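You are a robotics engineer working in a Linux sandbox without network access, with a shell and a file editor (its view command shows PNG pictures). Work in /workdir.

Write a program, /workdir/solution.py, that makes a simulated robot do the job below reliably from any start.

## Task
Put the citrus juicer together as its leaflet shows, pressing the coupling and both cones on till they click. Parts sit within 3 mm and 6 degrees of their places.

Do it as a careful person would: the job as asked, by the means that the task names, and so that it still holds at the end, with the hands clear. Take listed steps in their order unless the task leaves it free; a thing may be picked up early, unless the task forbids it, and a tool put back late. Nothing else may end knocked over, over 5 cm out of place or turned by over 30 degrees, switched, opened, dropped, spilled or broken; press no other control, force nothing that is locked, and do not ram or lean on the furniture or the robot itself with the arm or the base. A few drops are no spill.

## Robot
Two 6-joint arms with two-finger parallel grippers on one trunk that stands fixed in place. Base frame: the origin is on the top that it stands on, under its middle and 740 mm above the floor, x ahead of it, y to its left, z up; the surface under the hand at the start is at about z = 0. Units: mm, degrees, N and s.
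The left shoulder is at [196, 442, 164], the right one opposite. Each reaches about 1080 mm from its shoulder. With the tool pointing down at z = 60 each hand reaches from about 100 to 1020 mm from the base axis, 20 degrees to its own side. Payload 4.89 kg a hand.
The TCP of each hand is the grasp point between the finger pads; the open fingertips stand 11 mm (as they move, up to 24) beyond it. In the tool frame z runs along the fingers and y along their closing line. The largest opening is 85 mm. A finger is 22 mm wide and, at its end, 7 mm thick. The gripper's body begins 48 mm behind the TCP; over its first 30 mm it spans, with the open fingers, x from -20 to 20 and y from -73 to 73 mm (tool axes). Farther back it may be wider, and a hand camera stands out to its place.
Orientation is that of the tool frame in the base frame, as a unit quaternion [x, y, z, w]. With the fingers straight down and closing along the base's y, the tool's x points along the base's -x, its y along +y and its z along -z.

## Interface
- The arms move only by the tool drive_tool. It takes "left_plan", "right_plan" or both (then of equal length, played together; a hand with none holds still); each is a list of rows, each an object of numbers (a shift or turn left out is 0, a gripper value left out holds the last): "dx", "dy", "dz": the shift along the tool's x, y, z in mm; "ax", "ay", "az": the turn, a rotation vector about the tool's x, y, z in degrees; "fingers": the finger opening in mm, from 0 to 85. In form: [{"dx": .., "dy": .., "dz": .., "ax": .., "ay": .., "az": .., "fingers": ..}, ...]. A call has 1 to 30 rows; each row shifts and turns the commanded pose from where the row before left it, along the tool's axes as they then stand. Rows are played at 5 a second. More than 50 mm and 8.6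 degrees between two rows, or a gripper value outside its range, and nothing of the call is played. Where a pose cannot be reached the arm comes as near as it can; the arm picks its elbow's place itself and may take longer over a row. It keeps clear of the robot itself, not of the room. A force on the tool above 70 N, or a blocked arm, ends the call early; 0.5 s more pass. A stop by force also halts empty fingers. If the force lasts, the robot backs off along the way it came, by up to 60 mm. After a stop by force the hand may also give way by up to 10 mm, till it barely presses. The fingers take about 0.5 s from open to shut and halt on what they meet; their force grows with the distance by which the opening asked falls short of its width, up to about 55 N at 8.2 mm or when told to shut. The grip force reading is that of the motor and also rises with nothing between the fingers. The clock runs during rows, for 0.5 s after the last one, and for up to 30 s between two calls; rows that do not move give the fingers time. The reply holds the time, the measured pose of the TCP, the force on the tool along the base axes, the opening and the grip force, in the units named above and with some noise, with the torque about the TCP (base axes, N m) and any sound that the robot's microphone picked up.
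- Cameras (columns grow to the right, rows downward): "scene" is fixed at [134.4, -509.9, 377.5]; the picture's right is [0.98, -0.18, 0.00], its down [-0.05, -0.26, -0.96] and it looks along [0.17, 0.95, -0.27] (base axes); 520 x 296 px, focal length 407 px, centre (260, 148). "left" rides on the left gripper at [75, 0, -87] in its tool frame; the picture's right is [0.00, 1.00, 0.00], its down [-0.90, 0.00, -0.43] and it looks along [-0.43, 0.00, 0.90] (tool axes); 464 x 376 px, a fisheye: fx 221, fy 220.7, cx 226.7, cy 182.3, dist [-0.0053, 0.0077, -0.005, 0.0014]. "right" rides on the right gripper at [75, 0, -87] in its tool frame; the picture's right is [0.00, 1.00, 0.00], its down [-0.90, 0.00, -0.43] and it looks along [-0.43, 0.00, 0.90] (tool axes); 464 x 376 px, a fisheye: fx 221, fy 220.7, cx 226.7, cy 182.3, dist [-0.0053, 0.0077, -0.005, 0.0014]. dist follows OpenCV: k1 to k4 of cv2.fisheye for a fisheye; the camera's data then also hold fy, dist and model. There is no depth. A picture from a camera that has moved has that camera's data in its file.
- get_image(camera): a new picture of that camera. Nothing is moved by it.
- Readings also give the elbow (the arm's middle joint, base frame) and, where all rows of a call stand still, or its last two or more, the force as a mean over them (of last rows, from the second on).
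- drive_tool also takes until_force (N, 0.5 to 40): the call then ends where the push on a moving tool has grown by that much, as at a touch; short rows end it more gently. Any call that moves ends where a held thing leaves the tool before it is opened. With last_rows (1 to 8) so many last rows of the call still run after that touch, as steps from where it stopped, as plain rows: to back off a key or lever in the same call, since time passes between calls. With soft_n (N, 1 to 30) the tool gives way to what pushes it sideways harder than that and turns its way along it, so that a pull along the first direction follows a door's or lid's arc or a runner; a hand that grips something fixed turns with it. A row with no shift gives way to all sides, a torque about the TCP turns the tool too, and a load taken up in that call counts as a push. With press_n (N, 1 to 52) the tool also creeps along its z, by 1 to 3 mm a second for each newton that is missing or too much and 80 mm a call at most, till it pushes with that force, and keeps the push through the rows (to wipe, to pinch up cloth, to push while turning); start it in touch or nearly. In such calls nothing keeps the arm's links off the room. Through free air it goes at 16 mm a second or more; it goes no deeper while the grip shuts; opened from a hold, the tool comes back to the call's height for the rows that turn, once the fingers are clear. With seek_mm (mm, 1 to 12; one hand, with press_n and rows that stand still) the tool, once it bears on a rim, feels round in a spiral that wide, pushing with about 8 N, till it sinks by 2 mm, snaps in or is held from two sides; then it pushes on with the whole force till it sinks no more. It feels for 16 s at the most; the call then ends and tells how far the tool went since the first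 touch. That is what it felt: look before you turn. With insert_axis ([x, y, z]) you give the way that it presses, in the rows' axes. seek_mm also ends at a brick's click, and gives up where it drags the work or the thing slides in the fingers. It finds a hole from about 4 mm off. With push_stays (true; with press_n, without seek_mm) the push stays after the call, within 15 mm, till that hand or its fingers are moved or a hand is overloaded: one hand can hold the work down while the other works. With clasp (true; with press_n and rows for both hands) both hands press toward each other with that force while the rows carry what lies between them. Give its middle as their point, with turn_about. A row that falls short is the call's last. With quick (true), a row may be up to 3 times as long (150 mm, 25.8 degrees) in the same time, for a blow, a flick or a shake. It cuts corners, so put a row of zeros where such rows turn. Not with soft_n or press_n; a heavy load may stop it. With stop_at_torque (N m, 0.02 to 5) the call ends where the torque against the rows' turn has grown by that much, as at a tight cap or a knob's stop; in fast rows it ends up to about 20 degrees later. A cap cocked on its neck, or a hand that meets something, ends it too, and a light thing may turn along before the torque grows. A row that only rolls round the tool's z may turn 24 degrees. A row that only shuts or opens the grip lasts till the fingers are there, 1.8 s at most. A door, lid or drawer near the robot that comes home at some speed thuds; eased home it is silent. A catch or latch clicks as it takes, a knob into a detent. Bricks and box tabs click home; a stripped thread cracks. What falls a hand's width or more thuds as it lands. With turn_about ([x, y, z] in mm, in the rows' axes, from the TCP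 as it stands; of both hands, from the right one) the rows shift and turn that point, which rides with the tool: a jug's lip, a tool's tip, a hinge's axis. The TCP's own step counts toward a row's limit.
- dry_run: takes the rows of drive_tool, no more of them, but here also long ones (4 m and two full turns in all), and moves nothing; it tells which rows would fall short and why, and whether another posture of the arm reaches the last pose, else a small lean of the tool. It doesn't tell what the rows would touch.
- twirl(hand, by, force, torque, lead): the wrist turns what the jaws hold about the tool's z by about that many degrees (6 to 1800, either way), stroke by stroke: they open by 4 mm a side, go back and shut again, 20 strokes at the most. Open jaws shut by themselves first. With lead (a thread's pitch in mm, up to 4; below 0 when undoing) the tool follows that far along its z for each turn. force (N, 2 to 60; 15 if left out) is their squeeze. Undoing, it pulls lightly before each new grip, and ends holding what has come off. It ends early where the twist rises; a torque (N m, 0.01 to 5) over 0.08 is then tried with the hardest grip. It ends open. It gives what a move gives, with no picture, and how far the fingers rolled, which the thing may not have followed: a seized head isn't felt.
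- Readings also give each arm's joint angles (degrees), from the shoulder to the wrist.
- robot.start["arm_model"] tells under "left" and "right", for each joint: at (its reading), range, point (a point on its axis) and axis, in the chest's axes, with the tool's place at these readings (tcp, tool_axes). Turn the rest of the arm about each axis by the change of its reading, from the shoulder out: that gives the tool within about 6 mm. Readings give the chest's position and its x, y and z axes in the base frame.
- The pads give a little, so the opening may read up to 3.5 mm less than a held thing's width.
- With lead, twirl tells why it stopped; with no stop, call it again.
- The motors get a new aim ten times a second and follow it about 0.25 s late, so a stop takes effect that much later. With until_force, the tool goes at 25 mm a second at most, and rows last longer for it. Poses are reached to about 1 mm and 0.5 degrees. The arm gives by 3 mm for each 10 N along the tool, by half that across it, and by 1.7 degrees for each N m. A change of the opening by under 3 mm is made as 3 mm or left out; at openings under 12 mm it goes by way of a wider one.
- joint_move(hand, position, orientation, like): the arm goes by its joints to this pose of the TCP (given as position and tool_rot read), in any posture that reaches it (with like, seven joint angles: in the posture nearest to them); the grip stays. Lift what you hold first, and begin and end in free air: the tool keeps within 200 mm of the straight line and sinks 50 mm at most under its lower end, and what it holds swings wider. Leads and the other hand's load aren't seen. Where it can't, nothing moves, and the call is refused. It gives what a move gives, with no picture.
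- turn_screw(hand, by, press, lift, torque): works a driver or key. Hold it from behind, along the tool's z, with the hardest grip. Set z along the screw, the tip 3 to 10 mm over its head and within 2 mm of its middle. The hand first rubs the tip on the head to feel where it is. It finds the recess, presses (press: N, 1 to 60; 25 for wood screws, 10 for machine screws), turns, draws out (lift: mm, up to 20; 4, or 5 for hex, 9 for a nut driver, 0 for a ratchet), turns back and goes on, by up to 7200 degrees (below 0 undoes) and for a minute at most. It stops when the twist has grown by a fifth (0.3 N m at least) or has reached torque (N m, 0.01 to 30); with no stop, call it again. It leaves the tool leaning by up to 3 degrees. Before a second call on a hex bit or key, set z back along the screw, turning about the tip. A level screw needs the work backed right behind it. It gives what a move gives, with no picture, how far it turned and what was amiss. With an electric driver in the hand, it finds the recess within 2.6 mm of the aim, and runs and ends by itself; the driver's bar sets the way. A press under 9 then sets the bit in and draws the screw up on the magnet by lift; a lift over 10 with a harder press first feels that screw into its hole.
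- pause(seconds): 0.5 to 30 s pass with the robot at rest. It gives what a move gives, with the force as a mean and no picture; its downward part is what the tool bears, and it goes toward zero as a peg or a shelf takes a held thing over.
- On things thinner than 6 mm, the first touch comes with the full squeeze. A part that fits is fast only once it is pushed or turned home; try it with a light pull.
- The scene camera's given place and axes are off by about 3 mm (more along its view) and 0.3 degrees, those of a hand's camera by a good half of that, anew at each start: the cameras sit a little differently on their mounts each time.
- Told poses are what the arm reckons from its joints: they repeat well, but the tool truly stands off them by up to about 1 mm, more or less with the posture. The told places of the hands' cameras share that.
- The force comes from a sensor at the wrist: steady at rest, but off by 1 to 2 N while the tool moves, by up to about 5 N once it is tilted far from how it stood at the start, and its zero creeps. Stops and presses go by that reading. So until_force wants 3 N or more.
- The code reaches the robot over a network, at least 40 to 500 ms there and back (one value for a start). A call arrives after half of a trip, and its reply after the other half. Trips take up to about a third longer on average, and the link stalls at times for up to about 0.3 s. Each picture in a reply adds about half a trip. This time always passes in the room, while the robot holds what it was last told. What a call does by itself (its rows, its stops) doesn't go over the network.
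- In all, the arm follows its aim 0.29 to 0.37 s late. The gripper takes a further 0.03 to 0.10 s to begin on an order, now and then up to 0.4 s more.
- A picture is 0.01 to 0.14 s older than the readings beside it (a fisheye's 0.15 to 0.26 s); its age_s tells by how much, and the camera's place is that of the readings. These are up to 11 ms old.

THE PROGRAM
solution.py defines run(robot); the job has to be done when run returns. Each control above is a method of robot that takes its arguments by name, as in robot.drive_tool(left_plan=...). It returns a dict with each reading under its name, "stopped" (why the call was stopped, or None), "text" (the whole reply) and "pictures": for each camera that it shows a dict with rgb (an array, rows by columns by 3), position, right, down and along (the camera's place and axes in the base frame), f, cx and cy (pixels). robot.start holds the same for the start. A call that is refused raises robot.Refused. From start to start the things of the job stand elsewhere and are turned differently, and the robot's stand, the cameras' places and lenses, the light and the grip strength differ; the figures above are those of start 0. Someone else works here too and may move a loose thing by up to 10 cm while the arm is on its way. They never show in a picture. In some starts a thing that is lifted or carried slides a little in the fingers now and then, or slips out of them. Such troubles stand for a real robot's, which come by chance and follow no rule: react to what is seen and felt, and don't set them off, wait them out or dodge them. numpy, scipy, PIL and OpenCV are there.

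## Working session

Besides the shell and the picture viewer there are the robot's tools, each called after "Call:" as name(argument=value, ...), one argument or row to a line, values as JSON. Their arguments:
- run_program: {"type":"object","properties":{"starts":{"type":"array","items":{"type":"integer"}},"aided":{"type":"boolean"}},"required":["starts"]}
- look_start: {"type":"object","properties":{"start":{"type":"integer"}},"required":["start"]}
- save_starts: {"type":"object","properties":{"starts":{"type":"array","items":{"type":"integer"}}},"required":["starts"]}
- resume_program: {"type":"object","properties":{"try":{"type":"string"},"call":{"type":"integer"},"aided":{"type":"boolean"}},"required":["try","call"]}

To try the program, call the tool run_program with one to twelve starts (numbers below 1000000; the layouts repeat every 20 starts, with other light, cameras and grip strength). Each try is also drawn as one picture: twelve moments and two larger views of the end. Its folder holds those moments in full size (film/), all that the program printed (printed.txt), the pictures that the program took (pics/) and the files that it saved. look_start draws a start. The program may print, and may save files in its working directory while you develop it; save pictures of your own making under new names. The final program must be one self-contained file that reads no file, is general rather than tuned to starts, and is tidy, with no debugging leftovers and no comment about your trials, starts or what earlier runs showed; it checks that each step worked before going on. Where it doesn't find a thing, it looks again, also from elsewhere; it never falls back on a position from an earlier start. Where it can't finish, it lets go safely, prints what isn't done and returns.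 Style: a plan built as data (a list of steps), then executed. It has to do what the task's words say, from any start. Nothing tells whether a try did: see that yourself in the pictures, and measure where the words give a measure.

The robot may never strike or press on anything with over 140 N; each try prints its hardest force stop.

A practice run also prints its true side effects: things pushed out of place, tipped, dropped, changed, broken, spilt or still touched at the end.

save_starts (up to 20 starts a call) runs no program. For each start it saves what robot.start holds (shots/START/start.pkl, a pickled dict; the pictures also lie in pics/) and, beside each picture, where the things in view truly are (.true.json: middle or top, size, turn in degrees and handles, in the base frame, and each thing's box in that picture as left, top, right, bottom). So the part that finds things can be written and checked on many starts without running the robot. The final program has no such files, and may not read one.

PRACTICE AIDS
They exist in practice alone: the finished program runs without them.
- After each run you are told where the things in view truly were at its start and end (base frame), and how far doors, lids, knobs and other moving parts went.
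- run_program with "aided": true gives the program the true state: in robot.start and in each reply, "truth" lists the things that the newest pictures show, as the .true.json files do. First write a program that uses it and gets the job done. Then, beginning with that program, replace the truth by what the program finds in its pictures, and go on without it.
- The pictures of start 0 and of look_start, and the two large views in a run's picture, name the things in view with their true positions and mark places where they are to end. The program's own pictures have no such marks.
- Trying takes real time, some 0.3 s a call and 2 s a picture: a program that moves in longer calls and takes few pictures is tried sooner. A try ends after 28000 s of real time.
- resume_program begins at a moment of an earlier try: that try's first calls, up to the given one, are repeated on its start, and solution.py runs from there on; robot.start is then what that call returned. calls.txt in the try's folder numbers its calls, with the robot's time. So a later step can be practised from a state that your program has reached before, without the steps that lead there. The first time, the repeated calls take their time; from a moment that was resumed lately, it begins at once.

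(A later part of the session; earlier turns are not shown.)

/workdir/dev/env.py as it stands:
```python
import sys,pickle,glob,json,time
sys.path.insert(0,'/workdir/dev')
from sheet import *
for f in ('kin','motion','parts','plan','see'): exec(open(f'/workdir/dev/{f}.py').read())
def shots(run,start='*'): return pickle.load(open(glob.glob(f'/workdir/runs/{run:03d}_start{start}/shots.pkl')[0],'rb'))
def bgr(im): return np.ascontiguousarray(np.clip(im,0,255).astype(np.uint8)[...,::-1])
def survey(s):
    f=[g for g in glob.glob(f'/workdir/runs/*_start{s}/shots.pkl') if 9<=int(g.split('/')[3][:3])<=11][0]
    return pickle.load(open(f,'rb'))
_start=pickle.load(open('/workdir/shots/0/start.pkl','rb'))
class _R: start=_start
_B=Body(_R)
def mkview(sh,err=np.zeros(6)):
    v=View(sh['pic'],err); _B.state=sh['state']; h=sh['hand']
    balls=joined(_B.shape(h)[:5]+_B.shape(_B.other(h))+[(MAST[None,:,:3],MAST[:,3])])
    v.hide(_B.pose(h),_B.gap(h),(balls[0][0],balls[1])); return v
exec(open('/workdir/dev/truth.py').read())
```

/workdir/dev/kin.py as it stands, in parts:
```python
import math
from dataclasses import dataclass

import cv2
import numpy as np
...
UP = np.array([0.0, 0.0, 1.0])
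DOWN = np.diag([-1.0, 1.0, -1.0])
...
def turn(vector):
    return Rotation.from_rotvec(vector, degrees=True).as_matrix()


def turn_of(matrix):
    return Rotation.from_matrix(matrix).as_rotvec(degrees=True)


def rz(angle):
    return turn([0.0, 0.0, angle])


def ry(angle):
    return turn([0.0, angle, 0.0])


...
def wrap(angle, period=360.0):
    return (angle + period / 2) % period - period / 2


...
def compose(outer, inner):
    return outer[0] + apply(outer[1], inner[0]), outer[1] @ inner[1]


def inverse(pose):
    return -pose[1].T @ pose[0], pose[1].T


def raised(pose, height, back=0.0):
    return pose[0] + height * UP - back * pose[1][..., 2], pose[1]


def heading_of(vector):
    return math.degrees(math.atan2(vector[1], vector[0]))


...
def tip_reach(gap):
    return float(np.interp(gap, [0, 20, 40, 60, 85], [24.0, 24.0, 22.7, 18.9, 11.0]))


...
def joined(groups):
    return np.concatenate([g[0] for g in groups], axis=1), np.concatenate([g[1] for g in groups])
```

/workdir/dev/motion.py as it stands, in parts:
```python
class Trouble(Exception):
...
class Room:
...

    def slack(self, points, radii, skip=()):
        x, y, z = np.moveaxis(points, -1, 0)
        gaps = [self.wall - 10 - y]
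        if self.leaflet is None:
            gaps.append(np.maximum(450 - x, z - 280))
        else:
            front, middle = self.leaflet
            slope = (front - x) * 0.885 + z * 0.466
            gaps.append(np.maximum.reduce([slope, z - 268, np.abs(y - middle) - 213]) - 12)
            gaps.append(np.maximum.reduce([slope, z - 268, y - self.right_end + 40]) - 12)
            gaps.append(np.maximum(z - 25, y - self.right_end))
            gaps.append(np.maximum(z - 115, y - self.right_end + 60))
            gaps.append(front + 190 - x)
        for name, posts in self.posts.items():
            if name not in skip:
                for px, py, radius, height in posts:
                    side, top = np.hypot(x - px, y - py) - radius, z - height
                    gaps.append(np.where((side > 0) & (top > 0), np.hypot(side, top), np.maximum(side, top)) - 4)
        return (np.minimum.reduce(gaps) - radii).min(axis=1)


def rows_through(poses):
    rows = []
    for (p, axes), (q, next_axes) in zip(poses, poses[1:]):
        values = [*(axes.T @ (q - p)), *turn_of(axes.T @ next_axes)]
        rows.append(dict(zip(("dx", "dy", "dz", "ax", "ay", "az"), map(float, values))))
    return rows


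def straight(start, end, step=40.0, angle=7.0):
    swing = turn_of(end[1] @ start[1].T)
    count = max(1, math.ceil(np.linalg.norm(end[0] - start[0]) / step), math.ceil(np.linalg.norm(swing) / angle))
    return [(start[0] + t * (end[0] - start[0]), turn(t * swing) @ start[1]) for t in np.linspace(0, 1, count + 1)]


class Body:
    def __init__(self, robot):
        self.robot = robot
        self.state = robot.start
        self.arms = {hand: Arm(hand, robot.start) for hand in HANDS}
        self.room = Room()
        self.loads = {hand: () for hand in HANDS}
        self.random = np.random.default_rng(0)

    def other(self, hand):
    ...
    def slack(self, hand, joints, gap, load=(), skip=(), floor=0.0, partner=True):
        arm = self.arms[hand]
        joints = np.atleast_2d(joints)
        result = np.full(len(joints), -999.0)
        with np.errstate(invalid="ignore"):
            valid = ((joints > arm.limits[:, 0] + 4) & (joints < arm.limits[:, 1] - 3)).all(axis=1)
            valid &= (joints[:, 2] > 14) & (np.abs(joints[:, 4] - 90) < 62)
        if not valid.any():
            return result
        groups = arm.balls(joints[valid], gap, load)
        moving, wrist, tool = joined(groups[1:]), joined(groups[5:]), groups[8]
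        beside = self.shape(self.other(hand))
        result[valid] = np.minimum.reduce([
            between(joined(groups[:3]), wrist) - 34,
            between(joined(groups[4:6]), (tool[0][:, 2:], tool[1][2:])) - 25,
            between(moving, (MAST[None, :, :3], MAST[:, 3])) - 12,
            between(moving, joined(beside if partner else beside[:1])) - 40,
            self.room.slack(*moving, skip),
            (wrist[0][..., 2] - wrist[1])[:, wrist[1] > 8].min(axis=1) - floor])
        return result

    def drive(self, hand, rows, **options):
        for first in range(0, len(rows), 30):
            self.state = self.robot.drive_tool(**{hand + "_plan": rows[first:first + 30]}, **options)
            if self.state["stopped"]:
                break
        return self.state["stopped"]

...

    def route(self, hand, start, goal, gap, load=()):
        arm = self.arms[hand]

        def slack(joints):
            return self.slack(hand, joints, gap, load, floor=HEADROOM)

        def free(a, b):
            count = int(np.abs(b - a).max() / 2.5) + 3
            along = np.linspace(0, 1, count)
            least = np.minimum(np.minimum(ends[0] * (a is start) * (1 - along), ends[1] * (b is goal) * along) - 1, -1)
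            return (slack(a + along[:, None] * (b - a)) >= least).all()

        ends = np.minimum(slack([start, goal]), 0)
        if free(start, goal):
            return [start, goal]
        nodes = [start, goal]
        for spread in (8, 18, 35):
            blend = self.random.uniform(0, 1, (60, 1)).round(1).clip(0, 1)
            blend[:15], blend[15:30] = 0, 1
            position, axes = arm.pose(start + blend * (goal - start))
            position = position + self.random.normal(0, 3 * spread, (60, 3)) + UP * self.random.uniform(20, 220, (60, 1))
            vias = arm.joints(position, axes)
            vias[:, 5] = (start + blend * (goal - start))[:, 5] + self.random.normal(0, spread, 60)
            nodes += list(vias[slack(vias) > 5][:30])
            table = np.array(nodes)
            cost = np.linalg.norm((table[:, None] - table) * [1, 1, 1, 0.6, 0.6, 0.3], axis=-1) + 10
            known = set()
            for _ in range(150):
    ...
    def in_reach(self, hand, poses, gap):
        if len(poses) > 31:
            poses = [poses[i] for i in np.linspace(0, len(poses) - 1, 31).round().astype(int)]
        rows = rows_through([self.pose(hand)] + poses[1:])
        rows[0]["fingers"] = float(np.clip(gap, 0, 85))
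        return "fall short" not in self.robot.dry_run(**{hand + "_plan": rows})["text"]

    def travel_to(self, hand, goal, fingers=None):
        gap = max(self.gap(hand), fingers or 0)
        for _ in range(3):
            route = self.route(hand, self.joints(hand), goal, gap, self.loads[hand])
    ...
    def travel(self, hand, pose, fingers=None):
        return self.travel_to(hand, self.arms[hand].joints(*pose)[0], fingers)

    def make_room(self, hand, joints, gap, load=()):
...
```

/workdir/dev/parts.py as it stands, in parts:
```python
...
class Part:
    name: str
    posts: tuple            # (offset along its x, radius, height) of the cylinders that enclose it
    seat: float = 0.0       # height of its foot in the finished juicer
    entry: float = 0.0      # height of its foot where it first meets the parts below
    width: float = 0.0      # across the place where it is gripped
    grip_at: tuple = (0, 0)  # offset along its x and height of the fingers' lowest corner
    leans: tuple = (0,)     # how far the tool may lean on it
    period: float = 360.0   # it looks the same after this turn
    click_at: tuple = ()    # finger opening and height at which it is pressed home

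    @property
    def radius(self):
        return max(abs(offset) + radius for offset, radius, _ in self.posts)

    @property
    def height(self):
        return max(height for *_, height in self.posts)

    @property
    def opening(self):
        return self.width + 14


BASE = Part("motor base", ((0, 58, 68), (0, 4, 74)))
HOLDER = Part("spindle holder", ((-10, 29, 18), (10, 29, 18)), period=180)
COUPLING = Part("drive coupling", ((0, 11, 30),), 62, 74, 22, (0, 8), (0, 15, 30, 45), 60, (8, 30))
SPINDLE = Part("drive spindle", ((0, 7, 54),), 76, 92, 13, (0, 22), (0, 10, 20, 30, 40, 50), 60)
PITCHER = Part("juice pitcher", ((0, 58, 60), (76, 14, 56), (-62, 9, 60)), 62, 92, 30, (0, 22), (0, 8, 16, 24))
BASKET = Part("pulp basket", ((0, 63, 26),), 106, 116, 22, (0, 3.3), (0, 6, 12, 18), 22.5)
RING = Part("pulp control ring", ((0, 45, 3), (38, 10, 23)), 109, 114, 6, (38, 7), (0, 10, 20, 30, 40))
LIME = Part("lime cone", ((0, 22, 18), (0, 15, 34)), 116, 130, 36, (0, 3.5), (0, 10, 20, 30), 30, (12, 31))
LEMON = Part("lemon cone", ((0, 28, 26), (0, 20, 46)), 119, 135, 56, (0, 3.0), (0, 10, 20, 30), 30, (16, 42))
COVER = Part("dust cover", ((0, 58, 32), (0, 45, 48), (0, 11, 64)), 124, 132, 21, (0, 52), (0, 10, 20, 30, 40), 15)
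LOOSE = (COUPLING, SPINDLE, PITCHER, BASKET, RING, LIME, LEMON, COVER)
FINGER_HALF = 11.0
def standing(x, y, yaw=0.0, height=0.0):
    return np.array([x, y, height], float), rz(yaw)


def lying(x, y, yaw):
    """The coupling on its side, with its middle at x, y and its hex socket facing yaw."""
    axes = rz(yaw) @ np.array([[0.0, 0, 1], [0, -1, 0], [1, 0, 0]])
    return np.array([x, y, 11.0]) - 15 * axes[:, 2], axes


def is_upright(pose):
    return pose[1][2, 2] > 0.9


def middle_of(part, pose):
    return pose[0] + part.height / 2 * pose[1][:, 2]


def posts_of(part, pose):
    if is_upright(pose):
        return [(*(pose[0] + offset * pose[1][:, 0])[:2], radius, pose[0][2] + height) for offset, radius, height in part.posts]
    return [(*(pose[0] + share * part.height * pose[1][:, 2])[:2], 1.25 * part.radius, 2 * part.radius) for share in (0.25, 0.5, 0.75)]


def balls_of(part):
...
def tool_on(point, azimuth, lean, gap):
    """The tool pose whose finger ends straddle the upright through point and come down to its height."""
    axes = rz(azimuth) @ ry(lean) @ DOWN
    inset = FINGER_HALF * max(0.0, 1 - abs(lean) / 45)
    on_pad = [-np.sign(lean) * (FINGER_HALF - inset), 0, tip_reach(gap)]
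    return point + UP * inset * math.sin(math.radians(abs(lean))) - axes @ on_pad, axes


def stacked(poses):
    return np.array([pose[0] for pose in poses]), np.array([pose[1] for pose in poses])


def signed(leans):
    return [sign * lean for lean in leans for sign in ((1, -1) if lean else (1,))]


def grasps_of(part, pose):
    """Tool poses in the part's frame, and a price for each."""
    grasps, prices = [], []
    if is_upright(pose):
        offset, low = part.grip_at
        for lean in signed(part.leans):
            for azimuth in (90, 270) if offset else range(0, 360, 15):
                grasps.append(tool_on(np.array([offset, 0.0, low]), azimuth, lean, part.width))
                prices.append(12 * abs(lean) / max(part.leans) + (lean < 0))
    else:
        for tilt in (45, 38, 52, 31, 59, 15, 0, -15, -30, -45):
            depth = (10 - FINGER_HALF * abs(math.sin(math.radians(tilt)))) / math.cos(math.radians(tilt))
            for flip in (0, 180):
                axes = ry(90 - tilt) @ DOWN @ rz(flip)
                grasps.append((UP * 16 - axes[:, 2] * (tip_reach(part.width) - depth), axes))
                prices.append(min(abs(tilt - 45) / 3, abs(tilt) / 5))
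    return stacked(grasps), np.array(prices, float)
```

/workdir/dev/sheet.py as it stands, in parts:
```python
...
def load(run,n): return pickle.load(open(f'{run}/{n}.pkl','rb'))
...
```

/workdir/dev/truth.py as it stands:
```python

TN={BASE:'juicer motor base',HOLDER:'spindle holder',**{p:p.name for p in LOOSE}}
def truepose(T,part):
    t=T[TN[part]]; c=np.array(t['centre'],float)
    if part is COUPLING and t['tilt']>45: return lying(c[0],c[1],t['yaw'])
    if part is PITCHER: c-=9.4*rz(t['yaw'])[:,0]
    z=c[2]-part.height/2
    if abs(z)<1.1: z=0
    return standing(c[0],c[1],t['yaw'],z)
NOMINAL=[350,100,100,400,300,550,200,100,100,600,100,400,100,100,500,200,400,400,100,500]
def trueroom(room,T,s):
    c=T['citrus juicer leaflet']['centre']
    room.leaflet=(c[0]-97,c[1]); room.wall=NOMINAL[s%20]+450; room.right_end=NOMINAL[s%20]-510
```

```bash
cd /workdir && python - <<'E'
s=open('/workdir/dev/motion.py').read()
i=s.index('    def slack(self, points, radii, skip=()):'); j=s.index('def rows_through')
s=s[:i]+'''    def from_fixtures(self, points, radii):
        x, y, z = np.moveaxis(points, -1, 0)
        gaps = [self.wall - 10 - y]
        if self.leaflet is None:
            gaps.append(np.maximum(450 - x, z - 280))
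        else:
            front, middle = self.leaflet
            slope = (front - x) * 0.885 + z * 0.466
            gaps.append(np.maximum.reduce([slope, z - 268, np.abs(y - middle) - 213]) - 12)
            gaps.append(np.maximum.reduce([slope, z - 268, y - self.right_end + 40]) - 12)
            gaps.append(np.maximum(z - 25, y - self.right_end))
            gaps.append(np.maximum(z - 115, y - self.right_end + 60))
            gaps.append(front + 190 - x)
        return (np.minimum.reduce(gaps) - radii).min(axis=1)

    def from_things(self, points, radii, skip=()):
        x, y, z = np.moveaxis(points, -1, 0)
        gaps = np.full(x.shape, np.inf)
        for px, py, radius, height in [post for thing, posts in self.posts.items() if thing not in skip for post in posts]:
            side, top = np.hypot(x - px, y - py) - radius, z - height
            gaps = np.minimum(gaps, np.where((side > 0) & (top > 0), np.hypot(side, top), np.maximum(side, top)) - 4)
        return (gaps - radii).min(axis=1)


'''+s[j:]
s=s.replace("            self.room.slack(*moving, skip),\n","            self.room.from_fixtures(*joined(groups[2:])),\n            self.room.from_things(*moving, skip),\n")
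s=s.replace('''        self.random = np.random.default_rng(0)
''','''        self.aims = {hand: self.pose(hand) for hand in HANDS}
        self.clicks = 0
        self.random = np.random.default_rng(0)
''')
i=s.index('    def drive(self'); j=s.index('    def route(')
s=s[:i]+'''    def lift_force(self, hand):
        return self.state[hand + "_force"][2]

    def listen(self, reply):
        self.clicks += any(word in str(reply.get("heard", "")) for word in ("snap", "click"))
        return reply

    def drive(self, hand, rows, **options):
        for first in range(0, len(rows), 30):
            self.state = self.listen(self.robot.drive_tool(**{hand + "_plan": rows[first:first + 30]}, **options))
            if self.state["stopped"]:
                self.aims[hand] = self.pose(hand)
                break
        return self.state["stopped"]

    def follow(self, hand, poses, fingers=None, **options):
        """Drives through the poses. Rows count from the commanded pose, which is kept track of here."""
        rows = rows_through([self.aims[hand], *poses])
        if fingers is not None:
            rows[0]["fingers"] = float(fingers)
        self.aims[hand] = poses[-1]
        stopped = self.drive(hand, rows, **options)
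        if not stopped and np.linalg.norm(self.state[hand + "_force"]) < 4.5:
            self.aims[hand] = blend(poses[-1], self.pose(hand), 0.3)
        return stopped

    def line(self, hand, pose, step=40.0, **options):
        return self.follow(hand, straight(self.aims[hand], pose, step), **options)

    def shift(self, hand, height, step=40.0, **options):
        return self.line(hand, raised(self.aims[hand], height), step, **options)

    def grip(self, hand, gap):
        self.drive(hand, [{"fingers": float(gap)}, {}, {}])

'''+s[j:]
i=s.index('def straight('); j=s.index('class Body')
s=s[:i]+'''def blend(start, end, share):
    return start[0] + share * (end[0] - start[0]), turn(share * turn_of(end[1] @ start[1].T)) @ start[1]


def apart(first, second):
    return np.linalg.norm(first[0] - second[0]), np.linalg.norm(turn_of(first[1] @ second[1].T))


def straight(start, end, step):
    distance, angle = apart(start, end)
    count = max(1, math.ceil(distance / step), math.ceil(angle / 7))
    return [blend(start, end, (i + 1) / count) for i in range(count)]


'''+s[j:]
s=s.replace('''            rows = rows_through([self.pose(hand)] + poses[1:])
            if fingers is not None:
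                rows[0]["fingers"] = float(fingers)
            stopped = self.drive(hand, rows)
            if stopped or np.linalg.norm(self.pose(hand)[0] - poses[-1][0]) > 6:
                raise Trouble(f"the {hand} arm didn't get through: {stopped}")
''','''            stopped = self.follow(hand, straight(self.aims[hand], poses[1], 46) + poses[2:], fingers)
            if stopped or apart(self.pose(hand), poses[-1])[0] > 6:
                raise Trouble(f"the {hand} arm didn't get through ({stopped})")
''')
s=s.replace("blend = self.random.uniform","share = self.random.uniform").replace("blend[:15], blend[15:30]","share[:15], share[15:30]").replace("start + blend * (goal","start + share * (goal")
s=s.replace("angle / 7))","angle / 7.8))")
open('/workdir/dev/motion.py','w').write(s)

s=open('/workdir/dev/parts.py').read()
s=s.replace("    @property\n    def opening(self):\n        return self.width + 14\n","").replace("for *_, height in self.posts)\n\n\n\n","for *_, height in self.posts)\n\n\n")
s=s.replace("(38, 7), (0, 10, 20, 30, 40)","(38, 15), (0, 10, 20, 30, 40)").replace("(0, 3.3), (0, 6","(0, 2.8), (0, 6").replace("(0, 3.5), (0, 10, 20, 30), 30","(0, 3.0), (0, 10, 20, 30, 38, 45), 30").replace("(0, 3.0), (0, 10, 20, 30), 30","(0, 3.0), (0, 10, 20, 30, 38, 45), 30")
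i=s.index('def grasps_of')
s=s[:i]+'''class Grasps(NamedTuple):
    tools: tuple            # tool poses in the part's frame
    prices: np.ndarray
    width: float
    seats: bool             # whether the part can be fitted in this grasp, or only be moved

    @property
    def opening(self):
        return self.width + 14

    def only(self, index):
        return self._replace(tools=pick_out(self.tools, index), prices=self.prices[index])


def upright_grasps(point, azimuths, leans, width, seats):
    choices = [(azimuth, lean) for lean in signed(leans) for azimuth in azimuths]
    return Grasps(stacked([tool_on(np.array(point, float), azimuth, lean, width) for azimuth, lean in choices]),
                  np.array([12 * abs(lean) / max(leans) + (lean < 0) for _, lean in choices]), width, seats)


def side_grasps(tilts, seats):
    """Grasps round the lying coupling; tilted toward its socket, they let the hand stand it up."""
    tools = []
    for tilt in tilts:
        depth = (10 - FINGER_HALF * abs(math.sin(math.radians(tilt)))) / math.cos(math.radians(tilt))
        for flip in (0, 180):
            axes = ry(90 - tilt) @ DOWN @ rz(flip)
            tools.append((16 * UP - axes[:, 2] * (tip_reach(COUPLING.width) - depth), axes))
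    return Grasps(stacked(tools), np.abs(np.repeat(tilts, 2) - tilts[0]) / 3, COUPLING.width, seats)


def grasps_of(part, pose):
    if not is_upright(pose):
        ends = upright_grasps((0, 0, 2), (90, 270), (0, 10, 20, 30, 40, 48), 30, False)
        return [side_grasps((45, 38, 52, 31, 59), True), side_grasps((0, 15, -15, 30, -30, 45, -45), False),
                ends._replace(tools=compose(inverse(lying(0, 0, 0)), ends.tools), prices=ends.prices + 5)]
    if part is RING:
        return [upright_grasps((38, 0, 15), (90, 270), part.leans, part.width, True),
                upright_grasps((38, 0, 7), (90, 270), part.leans, part.width, False),
                upright_grasps((38, 0, 7), (0, 180), part.leans, 20, False)]
    return [upright_grasps((0, 0, part.grip_at), range(0, 360, 15), part.leans, part.width, True)]
'''
s=s.replace("def signed(","def pick_out(poses, index):\n    return poses[0][index], poses[1][index]\n\n\ndef signed(")
import re
s=s.replace("    grip_at: tuple = (0, 0)  # offset along its x and height of the fingers' lowest corner","    grip_at: float = 0.0    # height of the fingers' lowest corner on it")
for a,b in (("22, (0, 8),","22, 8,"),("13, (0, 22),","13, 22,"),("30, (0, 22),","30, 22,"),("(0, 2.8),","2.8,"),("(38, 15),","15,"),("(0, 3.0),","3,"),("(0, 52),","52,")): s=s.replace(a,b)
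open('/workdir/dev/parts.py','w').write(s)
s=open('/workdir/dev/kin.py').read()
s=s.replace("from dataclasses import dataclass\n","from dataclasses import dataclass\nfrom typing import NamedTuple\n")
open('/workdir/dev/kin.py','w').write(s)
E
cat > dev/plan.py <<'E'


APPROACH = ((0, 0), (45, 0), (45, 45), (110, 0))
AMPLE = 15.0


class Carry(NamedTuple):
    hand: str
    grasp: Grasps
    goal: tuple
    to_seat: bool


class Planner(Body):
    def __init__(self, robot):
        super().__init__(robot)
        self.where = {}
        self.fitted = [BASE]

    def note(self, part, pose):
        self.where[part] = pose
        self.room.posts[part] = posts_of(part, pose)

    def room_for(self, hand, tools, gap, skip):
        """The least clearance on the way down to each of the tool poses."""
        slack = np.full(len(tools[0]), AMPLE)
        for rise, back in APPROACH:
            alive = np.flatnonzero(slack >= 0)
            joints = self.arms[hand].joints(*raised(pick_out(tools, alive), rise, back))
            slack[alive] = np.minimum(slack[alive], self.slack(hand, joints, gap, skip=skip, partner=False))
        return np.where(slack >= 0, slack, -np.inf)

    def detour(self, hand, tools):
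        """A small price for turning the wrist far from how it stands."""
        return 1.5 * np.sqrt(np.abs(3 - (tools[1] * self.pose(hand)[1]).sum(axis=(-1, -2))))

    def worth_on_table(self, hand, part, pose, grasps):
        skip = {part, HOLDER} if part is SPINDLE else {part}
        return self.room_for(hand, compose(pose, grasps.tools), grasps.opening, skip) - grasps.prices

    def seats(self, part):
        """The poses that the part may take in the juicer, and a price for each."""
        host = self.where[{COUPLING: BASE, PITCHER: BASE, SPINDLE: COUPLING}.get(part, PITCHER)]
        turns = np.arange(0, 360, 60 if part is SPINDLE else 22.5 if part is BASKET else 15)
        prices = np.where(turns % part.period == 0, 0, 30 if part.period == 360 else 3)
        return [standing(*self.where[BASE][0][:2], heading_of(host[1][:, 0]) + angle, part.seat) for angle in turns], prices

    def spots(self, part, near):
        """Free places on the table, the roomy and near ones first."""
        spots = np.array([(x, y, 10) for x in range(200, 540, 30) for y in range(-330, 900, 30)], float)
        clear = np.minimum.reduce([self.room.from_things(spots[:, None], 0, {part}), self.room.from_fixtures(spots[:, None], 0),
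                                   *(np.linalg.norm((spots - arm.root)[:, :2], axis=1) - 170 for arm in self.arms.values())]) - part.radius
        order = np.argsort(np.linalg.norm((spots - near)[:, :2], axis=1) - 5 * np.minimum(clear, 60))
        return spots[order[clear[order] > 12], :2]

    def resting_poses(self, part, spot):
        rest = lying if part is COUPLING else standing
        return [rest(*spot, yaw) for yaw in range(0, 360, 30)]

    def best_seats(self, hand, part, grasps):
        """For each grasp, the worth of its best seat, and that seat."""
        seats, prices = self.seats(part)
        worth, best = np.full(len(grasps.prices), -np.inf), np.zeros(len(grasps.prices), int)
        for index in np.argsort(prices, kind="stable"):
            wanting = np.flatnonzero(worth < AMPLE - prices[index])
            tools = compose(seats[index], grasps.only(wanting).tools)
            value = self.room_for(hand, tools, grasps.opening, {part, *self.fitted} - {RING}) - prices[index]
            better = value > worth[wanting]
            worth[wanting[better]], best[wanting[better]] = value[better], index
        return worth, [seats[index] for index in best]

    def choose(self, part):
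        """The next carry: to the part's seat, or else to a place from which a hand can take it there."""
        pose = self.where[part]
        picks = [(hand, grasps, self.worth_on_table(hand, part, pose, grasps) - self.detour(hand, compose(pose, grasps.tools)))
                 for hand in HANDS for grasps in grasps_of(part, pose)]
        picks = [(hand, grasps.only(np.isfinite(worth)), worth[np.isfinite(worth)]) for hand, grasps, worth in picks]
        options = []
        for hand, grasps, worth in picks:
            if grasps.seats:
                at_seat, seats = self.best_seats(hand, part, grasps)
                options += [(value, Carry(hand, grasps.only(i), seats[i], True)) for i, value in enumerate(worth + at_seat) if value > -np.inf]
        if not options and part is not SPINDLE:
            options = self.stagings(part, picks)
        if not options:
            raise Trouble(f"no hand reaches the {part.name}")
        return max(options, key=lambda option: option[0])[1]

    def stagings(self, part, picks):
        final = grasps_of(part, self.resting_poses(part, (0, 0))[0])[0]
        finals = {hand: final.only(np.isfinite(self.best_seats(hand, part, final)[0])) for hand in HANDS}
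        options = []
        for rank, spot in enumerate(self.spots(part, self.where[part][0])[:120:2]):
            for rest in self.resting_poses(part, spot):
                onward = max(self.worth_on_table(hand, part, rest, finals[hand]).max(initial=-np.inf) for hand in HANDS)
                for hand, grasps, worth in picks if onward > -np.inf else ():
                    values = worth + self.worth_on_table(hand, part, rest, grasps) + onward - rank
                    options += [(value, Carry(hand, grasps.only(i), rest, False)) for i, value in enumerate(values) if value > -np.inf]
            if options and rank >= 3:
                break
        return options
E
cat > dev/job.py <<'E'


class Job(Eyes):
    def reach(self, hand, pose, fingers=None, then=()):
        gap = max(self.gap(hand), fingers or 0)
        joints = self.arms[hand].joints(*stacked([pose, *then]))
        if not self.make_room(hand, joints, gap, self.loads[hand]) or not self.travel_to(hand, joints[0], fingers):
            raise Trouble(f"the {hand} arm finds no way")

    def approach(self, part):
        """Brings a hand over the part until the plan and what the camera sees there agree."""
        looked = None
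        for _ in range(6):
            carry = self.choose(part)
            tool = compose(self.where[part], carry.grasp.tools)
            hover = raised(tool, 45, 45)
            if looked == carry.hand and max(apart(self.pose(looked), hover)) < 12:
                return carry
            self.reach(carry.hand, hover, carry.grasp.opening, [tool])
            self.locate(carry.hand, part)
            looked = carry.hand
        raise Trouble(f"the {part.name} keeps moving")

    def pick(self, part):
        hand, grasp, goal, to_seat = self.approach(part)
        self.line(hand, raised(compose(self.where[part], grasp.tools), 45), fingers=grasp.opening)
        before = self.where[part]
        self.locate(hand, part)
        tool = compose(self.where[part], grasp.tools)
        if apart(before, self.where[part])[0] > 8:
            raise Trouble(f"the {part.name} has moved")
        self.line(hand, raised(tool, 32))
        self.line(hand, tool, 4, until_force=5.0)
        miss = tool[1].T @ (self.pose(hand)[0] - tool[0])
        self.log(hand, part, "at pick")
        if np.linalg.norm(miss) > 3:
            self.shift(hand, 60)
            raise Trouble(f"the fingers met something at the {part.name}")
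        self.grip(hand, 0)
        self.log(hand, part, "closed")
        if abs(self.gap(hand) - grasp.width) > 3.5:
            self.grip(hand, grasp.opening)
            self.shift(hand, 60)
            raise Trouble(f"the fingers didn't close on the {part.name}")
        grasp = grasp._replace(tools=compose(grasp.tools, (miss * [1, 0, 1], np.eye(3))))
        self.take_up(hand, part, grasp)
        self.shift(hand, 25, 8)
        self.shift(hand, 85, 25)
        self.log(hand, part, "lifted")
        self.check_hold(hand, part, grasp)
        return Carry(hand, grasp, goal, to_seat)

    def take_up(self, hand, part, grasp):
        balls = balls_of(part)
        self.loads[hand] = np.column_stack([(balls[:, :3] - grasp.tools[0]) @ grasp.tools[1], balls[:, 3]])
        self.held = hand, part, grasp
        del self.room.posts[part]

    def check_hold(self, hand, part, grasp):
        if self.gap(hand) < grasp.width - 4:
            raise Trouble(f"the {part.name} slipped out of the fingers")

    def let_go(self, hand, part, grasp, pose):
        self.grip(hand, grasp.width + 8)
        self.loads[hand], self.held = (), None
        self.note(part, pose)
        self.shift(hand, 45, 12)

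    def set_down(self, part, hand, grasp, rest):
        tool = compose(rest, grasp.tools)
        self.reach(hand, raised(tool, 110), then=[tool])
        self.log(hand, part, "over rest")
        self.line(hand, raised(tool, 20), 25)
        self.line(hand, raised(tool, -1), 3, until_force=4.0)
        self.let_go(hand, part, grasp, rest)

    def push(self, hand, limit, zero):
        """Presses down in short steps until something clicks or the force reaches the limit."""
        clicks, pressed = self.clicks, 0.0
        while self.clicks == clicks and self.lift_force(hand) - zero < limit and pressed < 0.3 * limit + 14:
            if self.shift(hand, -1.5):
                break
            pressed += 1.5
        self.log(hand, None, "pushed")
        self.line(hand, raised(self.pose(hand), 0.2), 5)

    def seek(self, hand, radius=4.0):
        self.drive(hand, [{}] * 5, press_n=10.0, seek_mm=radius, insert_axis=list(-self.pose(hand)[1][2]))
        self.aims[hand] = self.pose(hand)
        self.log(hand, None, "sought")

    def wiggle(self, hand, seat):
        """Turns the spindle to and fro under a light push until its hexagon drops in."""
        start = self.pose(hand)
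        axis = seat[0], np.eye(3)
        for angle in (*range(0, 36, 7), *range(21, -36, -7)):
            pose = compose(compose(axis, (0 * UP, rz(angle))), compose(inverse(axis), raised(start, -2.5)))
            if self.slack(hand, self.arms[hand].joints(*pose), self.gap(hand), skip=self.fitted)[0] < -3:
                continue
            self.line(hand, pose)
            self.log(hand, None, f"wiggle {angle}")
            if self.pose(hand)[0][2] < start[0][2] - 1.5:
                return

    def insert(self, part, hand, grasp, seat):
        clear = max(done.seat + done.height for done in self.fitted) + 12 - part.seat
        self.reach(hand, raised(compose(seat, grasp.tools), max(clear, 90)), then=[compose(seat, grasp.tools)])
        self.locate(hand, BASE)
        self.log(hand, part, "over seat")
        seat = np.append(self.where[BASE][0][:2], part.seat), seat[1]
        tool = compose(seat, grasp.tools)

        def short():
            return self.pose(hand)[0][2] - tool[0][2]

        self.line(hand, raised(tool, clear), 25)
        self.check_hold(hand, part, grasp)
        zero, clicks = self.lift_force(hand), self.clicks
        self.line(hand, raised(tool, -2), 3, until_force=4.0)
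        self.log(hand, part, f"touch {short():.1f}")
        self.check_hold(hand, part, grasp)
        if short() > 2.5:
            self.seek(hand)
        if part is SPINDLE and short() > 6:
            self.wiggle(hand, seat)
            self.seek(hand)
        if part.click_at and self.clicks == clicks and short() < 10:
            self.push(hand, 20, zero)
        self.log(hand, part, f"in {short():.1f}")
        if short() > (10 if part.click_at else 5):
            self.line(hand, raised(self.pose(hand), clear + 20 - short()), 10)
            raise Trouble(f"the {part.name} didn't go in")
        self.let_go(hand, part, grasp, seat)
        self.fitted.append(part)
        self.log(hand, part, "left")
        if part.click_at and self.clicks == clicks:
            self.press_home(hand, part)
        self.line(hand, raised(self.aims[hand], 20, 45))
        self.locate(hand, part)

    def press_home(self, hand, part):
        gap, height = part.click_at
        presses = upright_grasps((0, 0, height), range(0, 360, 15), part.leans, gap, False)
        tools = compose(self.where[part], presses.tools)
        worth = self.room_for(hand, tools, gap, self.fitted) - presses.prices - self.detour(hand, tools)
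        tool = pick_out(tools, worth.argmax())
        self.reach(hand, raised(tool, 45), gap, [tool])
        zero, clicks = self.lift_force(hand), self.clicks
        self.line(hand, raised(tool, 18))
        self.line(hand, raised(tool, -4), 3, until_force=4.0)
        self.log(hand, part, f"on top {self.pose(hand)[0][2] - tool[0][2]:.1f}")
        self.push(hand, 52, zero)
        self.shift(hand, 45)
        if self.clicks == clicks:
            raise Trouble(f"the {part.name} didn't click")

    def fit(self, part):
        for _ in range(3):
            hand, grasp, goal, to_seat = self.pick(part)
            if to_seat:
                return self.insert(part, hand, grasp, goal)
            self.set_down(part, hand, grasp, goal)
        raise Trouble("too many")
E
cat > dev/aid.py <<'E'

import pickle
class Eyes(Planner):
    def __init__(s,robot):
        super().__init__(robot); s.T={}; s.shots=[]; s.held=None; s.truth(robot.start)
    def truth(s,r):
        s.seen={t['name'] for t in r.get('truth') or []}
        for t in r.get('truth') or []: s.T[t['name']]=t
    def listen(s,r):
        if r.get('heard'): print('   heard',r['heard'])
        if r.get('stopped') and 'as much as was asked' not in r['stopped']: print('   stopped',r['stopped'][:150])
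        return super().listen(r)
    def snap(s,h,tag='',part=None):
        r=s.listen(s.robot.get_image(camera=h)); s.truth(r)
        s.shots.append(dict(tag=tag,part=part and part.name,hand=h,pic=r['pictures'][h],truth=dict(s.T),seen=s.seen,fitted=[p.name for p in s.fitted],
            held=s.held and (s.held[1].name,s.held[2].tools),state={k:v for k,v in s.state.items() if k not in('pictures','truth','text')}))
    def save(s): pickle.dump(s.shots,open('shots.pkl','wb'))
    def locate(s,h,part):
        s.snap(h,'locate',part); new=truepose(s.T,part)
        d=apart(new,s.where[part])
        if part in s.fitted: print('   placed',part.name,np.round(new[0]-s.where[part][0],1),'yaw %.0f'%d[1],s.T[TN[part]]['tilt'])
        elif d[0]>3 or d[1]>5: print('   MOVED',part.name,np.round(d),s.where[part][0],new[0],TN[part] in s.seen)
        s.note(part,new)
        if part is SPINDLE: s.note(HOLDER,truepose(s.T,HOLDER))
    def log(s,h,part,tag):
        extra=''
        if part and not tag.startswith(('on top','touch')):
            s.snap(h,tag,part)
            if s.held and TN[part] in s.seen:
                exp=compose(s.pose(h),inverse(s.held[2].tools)); t=s.T[TN[part]]; tp=truepose(s.T,part)
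                d=s.pose(h)[1].T@(middle_of(part,tp)-middle_of(part,exp))
                dy=wrap(t['yaw']-heading_of(exp[1][:,0])) if is_upright(exp) else 0
                extra=f"inhand {np.round(d,1)} yaw {dy:.0f} tilt {t['tilt']}"
                if np.abs(d).max()>1.6 or abs(dy)>2.5 or 2<t['tilt']<88: extra+=' SLID'
        print(f"{s.state['time_s']:.0f} {h[0]} {part.name if part else '':18s} {tag:12s} z={s.pose(h)[0][2]:.1f} F={s.state[h+'_force']} gap={s.gap(h)}",extra)
    def survey(b):
        for h in HANDS: b.line(h,(np.array([*b.pose(h)[0][:2],max(340,b.pose(h)[0][2])]),DOWN))
        b.room.wall=max(b.room.wall,b.pose('left')[0][1]+130)
        R=ry(12)@DOWN
        for h,ys in (('right',(-200,)),('left',(100,400,700))):
            for y in ys:
                pose=(np.array([370,y,330.]),R); q=b.arms[h].joints(*pose)
                if b.slack(h,q,85,partner=False)[0]<0: continue
                b.make_room(h,q,85); b.travel(h,pose); b.snap(h,'survey')
                if 'citrus juicer leaflet' in b.T and 'juicer motor base' in b.T:
                    c=b.T['juicer motor base']['centre'][:2]; s=int(np.linalg.norm(np.array(BASES)-c,axis=1).argmin()); trueroom(b.room,b.T,s)
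        for p in TN: b.note(p,truepose(b.T,p))
BASES=[(350,291),(408,129),(395,46),(215,355),(407,271),(371,539),(404,183),(141,146),(376,10),(355,537),(395,120),(206,319),(344,52),(410,100),(410,485),(354,190),(402,395),(408,391),(162,151),(333,503)]
E
cat > dev/exp.py <<'E'


def run(robot):
    job=Job(robot)
    try:
        job.survey()
        for part in LOOSE: job.fit(part)
        print('DONE')
    except Trouble as e:
        print('TROUBLE',e)
        job.robot.pause(seconds=1.5)
        for h in HANDS: job.snap(h,'trouble')
        print(part.name,job.T[TN[part]]['centre'],job.T[TN[part]]['tilt'])
    finally: job.save(); print('.\n'*700)
E
cat > mk.sh <<'E'
#!/bin/bash
cd /workdir; cat dev/kin.py dev/motion.py dev/parts.py dev/plan.py dev/truth.py dev/aid.py dev/job.py dev/exp.py > solution.py
E
./mk.sh; python -c "import solution"
cat > dev/reach.py <<'E'
exec(open('/workdir/dev/env.py').read())
def desc(g): 
    z=g[1][:,2]; return round(np.degrees(np.arccos(-z[2].clip(-1,1)))*np.sign(g[1][2,0]+1e-9))
for s in map(int,sys.argv[1:]):
    class R: start=pickle.load(open(f'/workdir/shots/{s}/start.pkl','rb'))
    P=Planner(R); T=survey(s)[-1]['truth']; trueroom(P.room,T,s)
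    for p in TN: P.note(p,truepose(T,p))
    out=[]; t0=time.time()
    for p in LOOSE:
        o=p.name.split()[-1][:4] if 'cone' not in p.name else p.name[:4]
        for k in range(3):
            try: c=P.choose(p)
            except Trouble: o+=' **FAIL**'; P.note(p,P.seats(p)[0][0]); break
            o+=f" {c.hand[0]}{desc(compose(P.where[p],c.grasp.tools))}"+('' if c.to_seat else f"(w{c.grasp.width} to {c.goal[0][:2].round()})"); P.note(p,c.goal)
            if c.to_seat: break
        out.append(o); P.fitted.append(p)
    print(s,'%.0fs'%(time.time()-t0),' | '.join(out),flush=True)
E
export OMP_NUM_THREADS=1; (python dev/reach.py 0 1 2 3 4 5 6 7 8 9 > /tmp/a &  python dev/reach.py 10 11 12 13 14 15 16 17 18 19 > /tmp/b; wait; cat /tmp/a /tmp/b)
```

```text
0 3s coup l0(w22 to [427. 398.]) l31 | spin r-10 | pitc l0 | bask r0 | ring r10 | lime r0 | lemo l10 | cove l-10
1 2s coup l45 | spin r0 | pitc l0 | bask l0 | ring l0 | lime l0 | lemo r0 | cove r20
2 4s coup r0(w22 to [185. -60.]) l45 | spin l0 | pitc l0 | bask l0 | ring l0 | lime r0 | lemo l0 | cove r0
3 1s coup l45 | spin l30 | pitc l24 | bask r0 | ring l-40 | lime r30 | lemo r10 | cove l-30
4 2s coup l31 | spin r0 | pitc l0 | bask l0 | ring l0 | lime l0 | lemo r0 | cove l0
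5 3s coup l15(w22 to [312. 433.]) r38 | spin l10 | pitc l0 | bask l0 | ring r0(w20 to [320. 300.]) l0 | lime l-10 | lemo l0 | cove l0
6 2s coup l-38 | spin r0 | pitc l0 | bask r0 | ring l0 | lime l0 | lemo r0 | cove l10
7 3s coup r31 | spin r0 | pitc r0 | bask r0 | ring r0 | lime r0 | lemo r0 | cove r-20
8 4s coup r0(w22 to [215. 240.]) r45 | spin r0 | pitc r0 | bask r0 | ring r0 | lime r0 | lemo r0 | cove r0
9 2s coup r0(w30 to [275. 300.]) r45 | spin l0 | pitc l0 | bask l0 | ring l0 | lime l30 | lemo l10 | cove l0
10 2s coup r-38 | spin r0 | pitc l0 | bask l0 | ring l0 | lime l10 | lemo l0 | cove l20
11 3s coup r0(w22 to [215. 180.]) r45 | spin l40 | pitc l24 | bask r0 | ring l0 | lime r10 | lemo r10 | cove l-10
12 2s coup r38 | spin l0 | pitc l0 | bask l0 | ring l0 | lime l10 | lemo r0 | cove r0
13 3s coup r38 | spin r0 | pitc l0 | bask l0 | ring l0 | lime l0 | lemo l0 | cove l20
14 2s coup l45 | spin l10 | pitc l0 | bask l0 | ring l0 | lime l10 | lemo l0 | cove l0
15 3s coup r0(w30 to [230. 165.]) r45 | spin r0 | pitc l0 | bask r0 | ring r0 | lime r0 | lemo r0 | cove l10
16 1s coup r45 | spin l10 | pitc l0 | bask l0 | ring l0 | lime r-10 | lemo r-10 | cove l0
17 2s coup l40(w30 to [333. 278.]) r45 | spin l0 | pitc l0 | bask l0 | ring l0 | lime r10 | lemo r-10 | cove l10
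18 3s coup l45 | spin r0 | pitc r0 | bask r0 | ring r0 | lime r0 | lemo r0 | cove r-10
19 2s coup l0(w22 to [418. 403.]) l45 | spin l20 | pitc l0 | bask l6 | ring l0 | lime r38 | lemo l0 | cove l0
```

```bash
cd /workdir && cat > dev/exp.py <<'E'


def run(robot):
    import sys,traceback
    out=sys.stdout; sys.stdout=open('log.txt','w',buffering=1)
    job=Job(robot)
    try:
        job.survey()
        for part in LOOSE: job.fit(part)
        print('DONE')
    except Trouble as e:
        print('TROUBLE',e)
        job.robot.pause(seconds=1.5)
        for h in HANDS: job.snap(h,'trouble')
        print(part.name,job.T[TN[part]]['centre'],job.T[TN[part]]['tilt'])
    except Exception: print(traceback.format_exc())
    finally: job.save(); sys.stdout=out
E
./mk.sh
```

```text
(no output)
```

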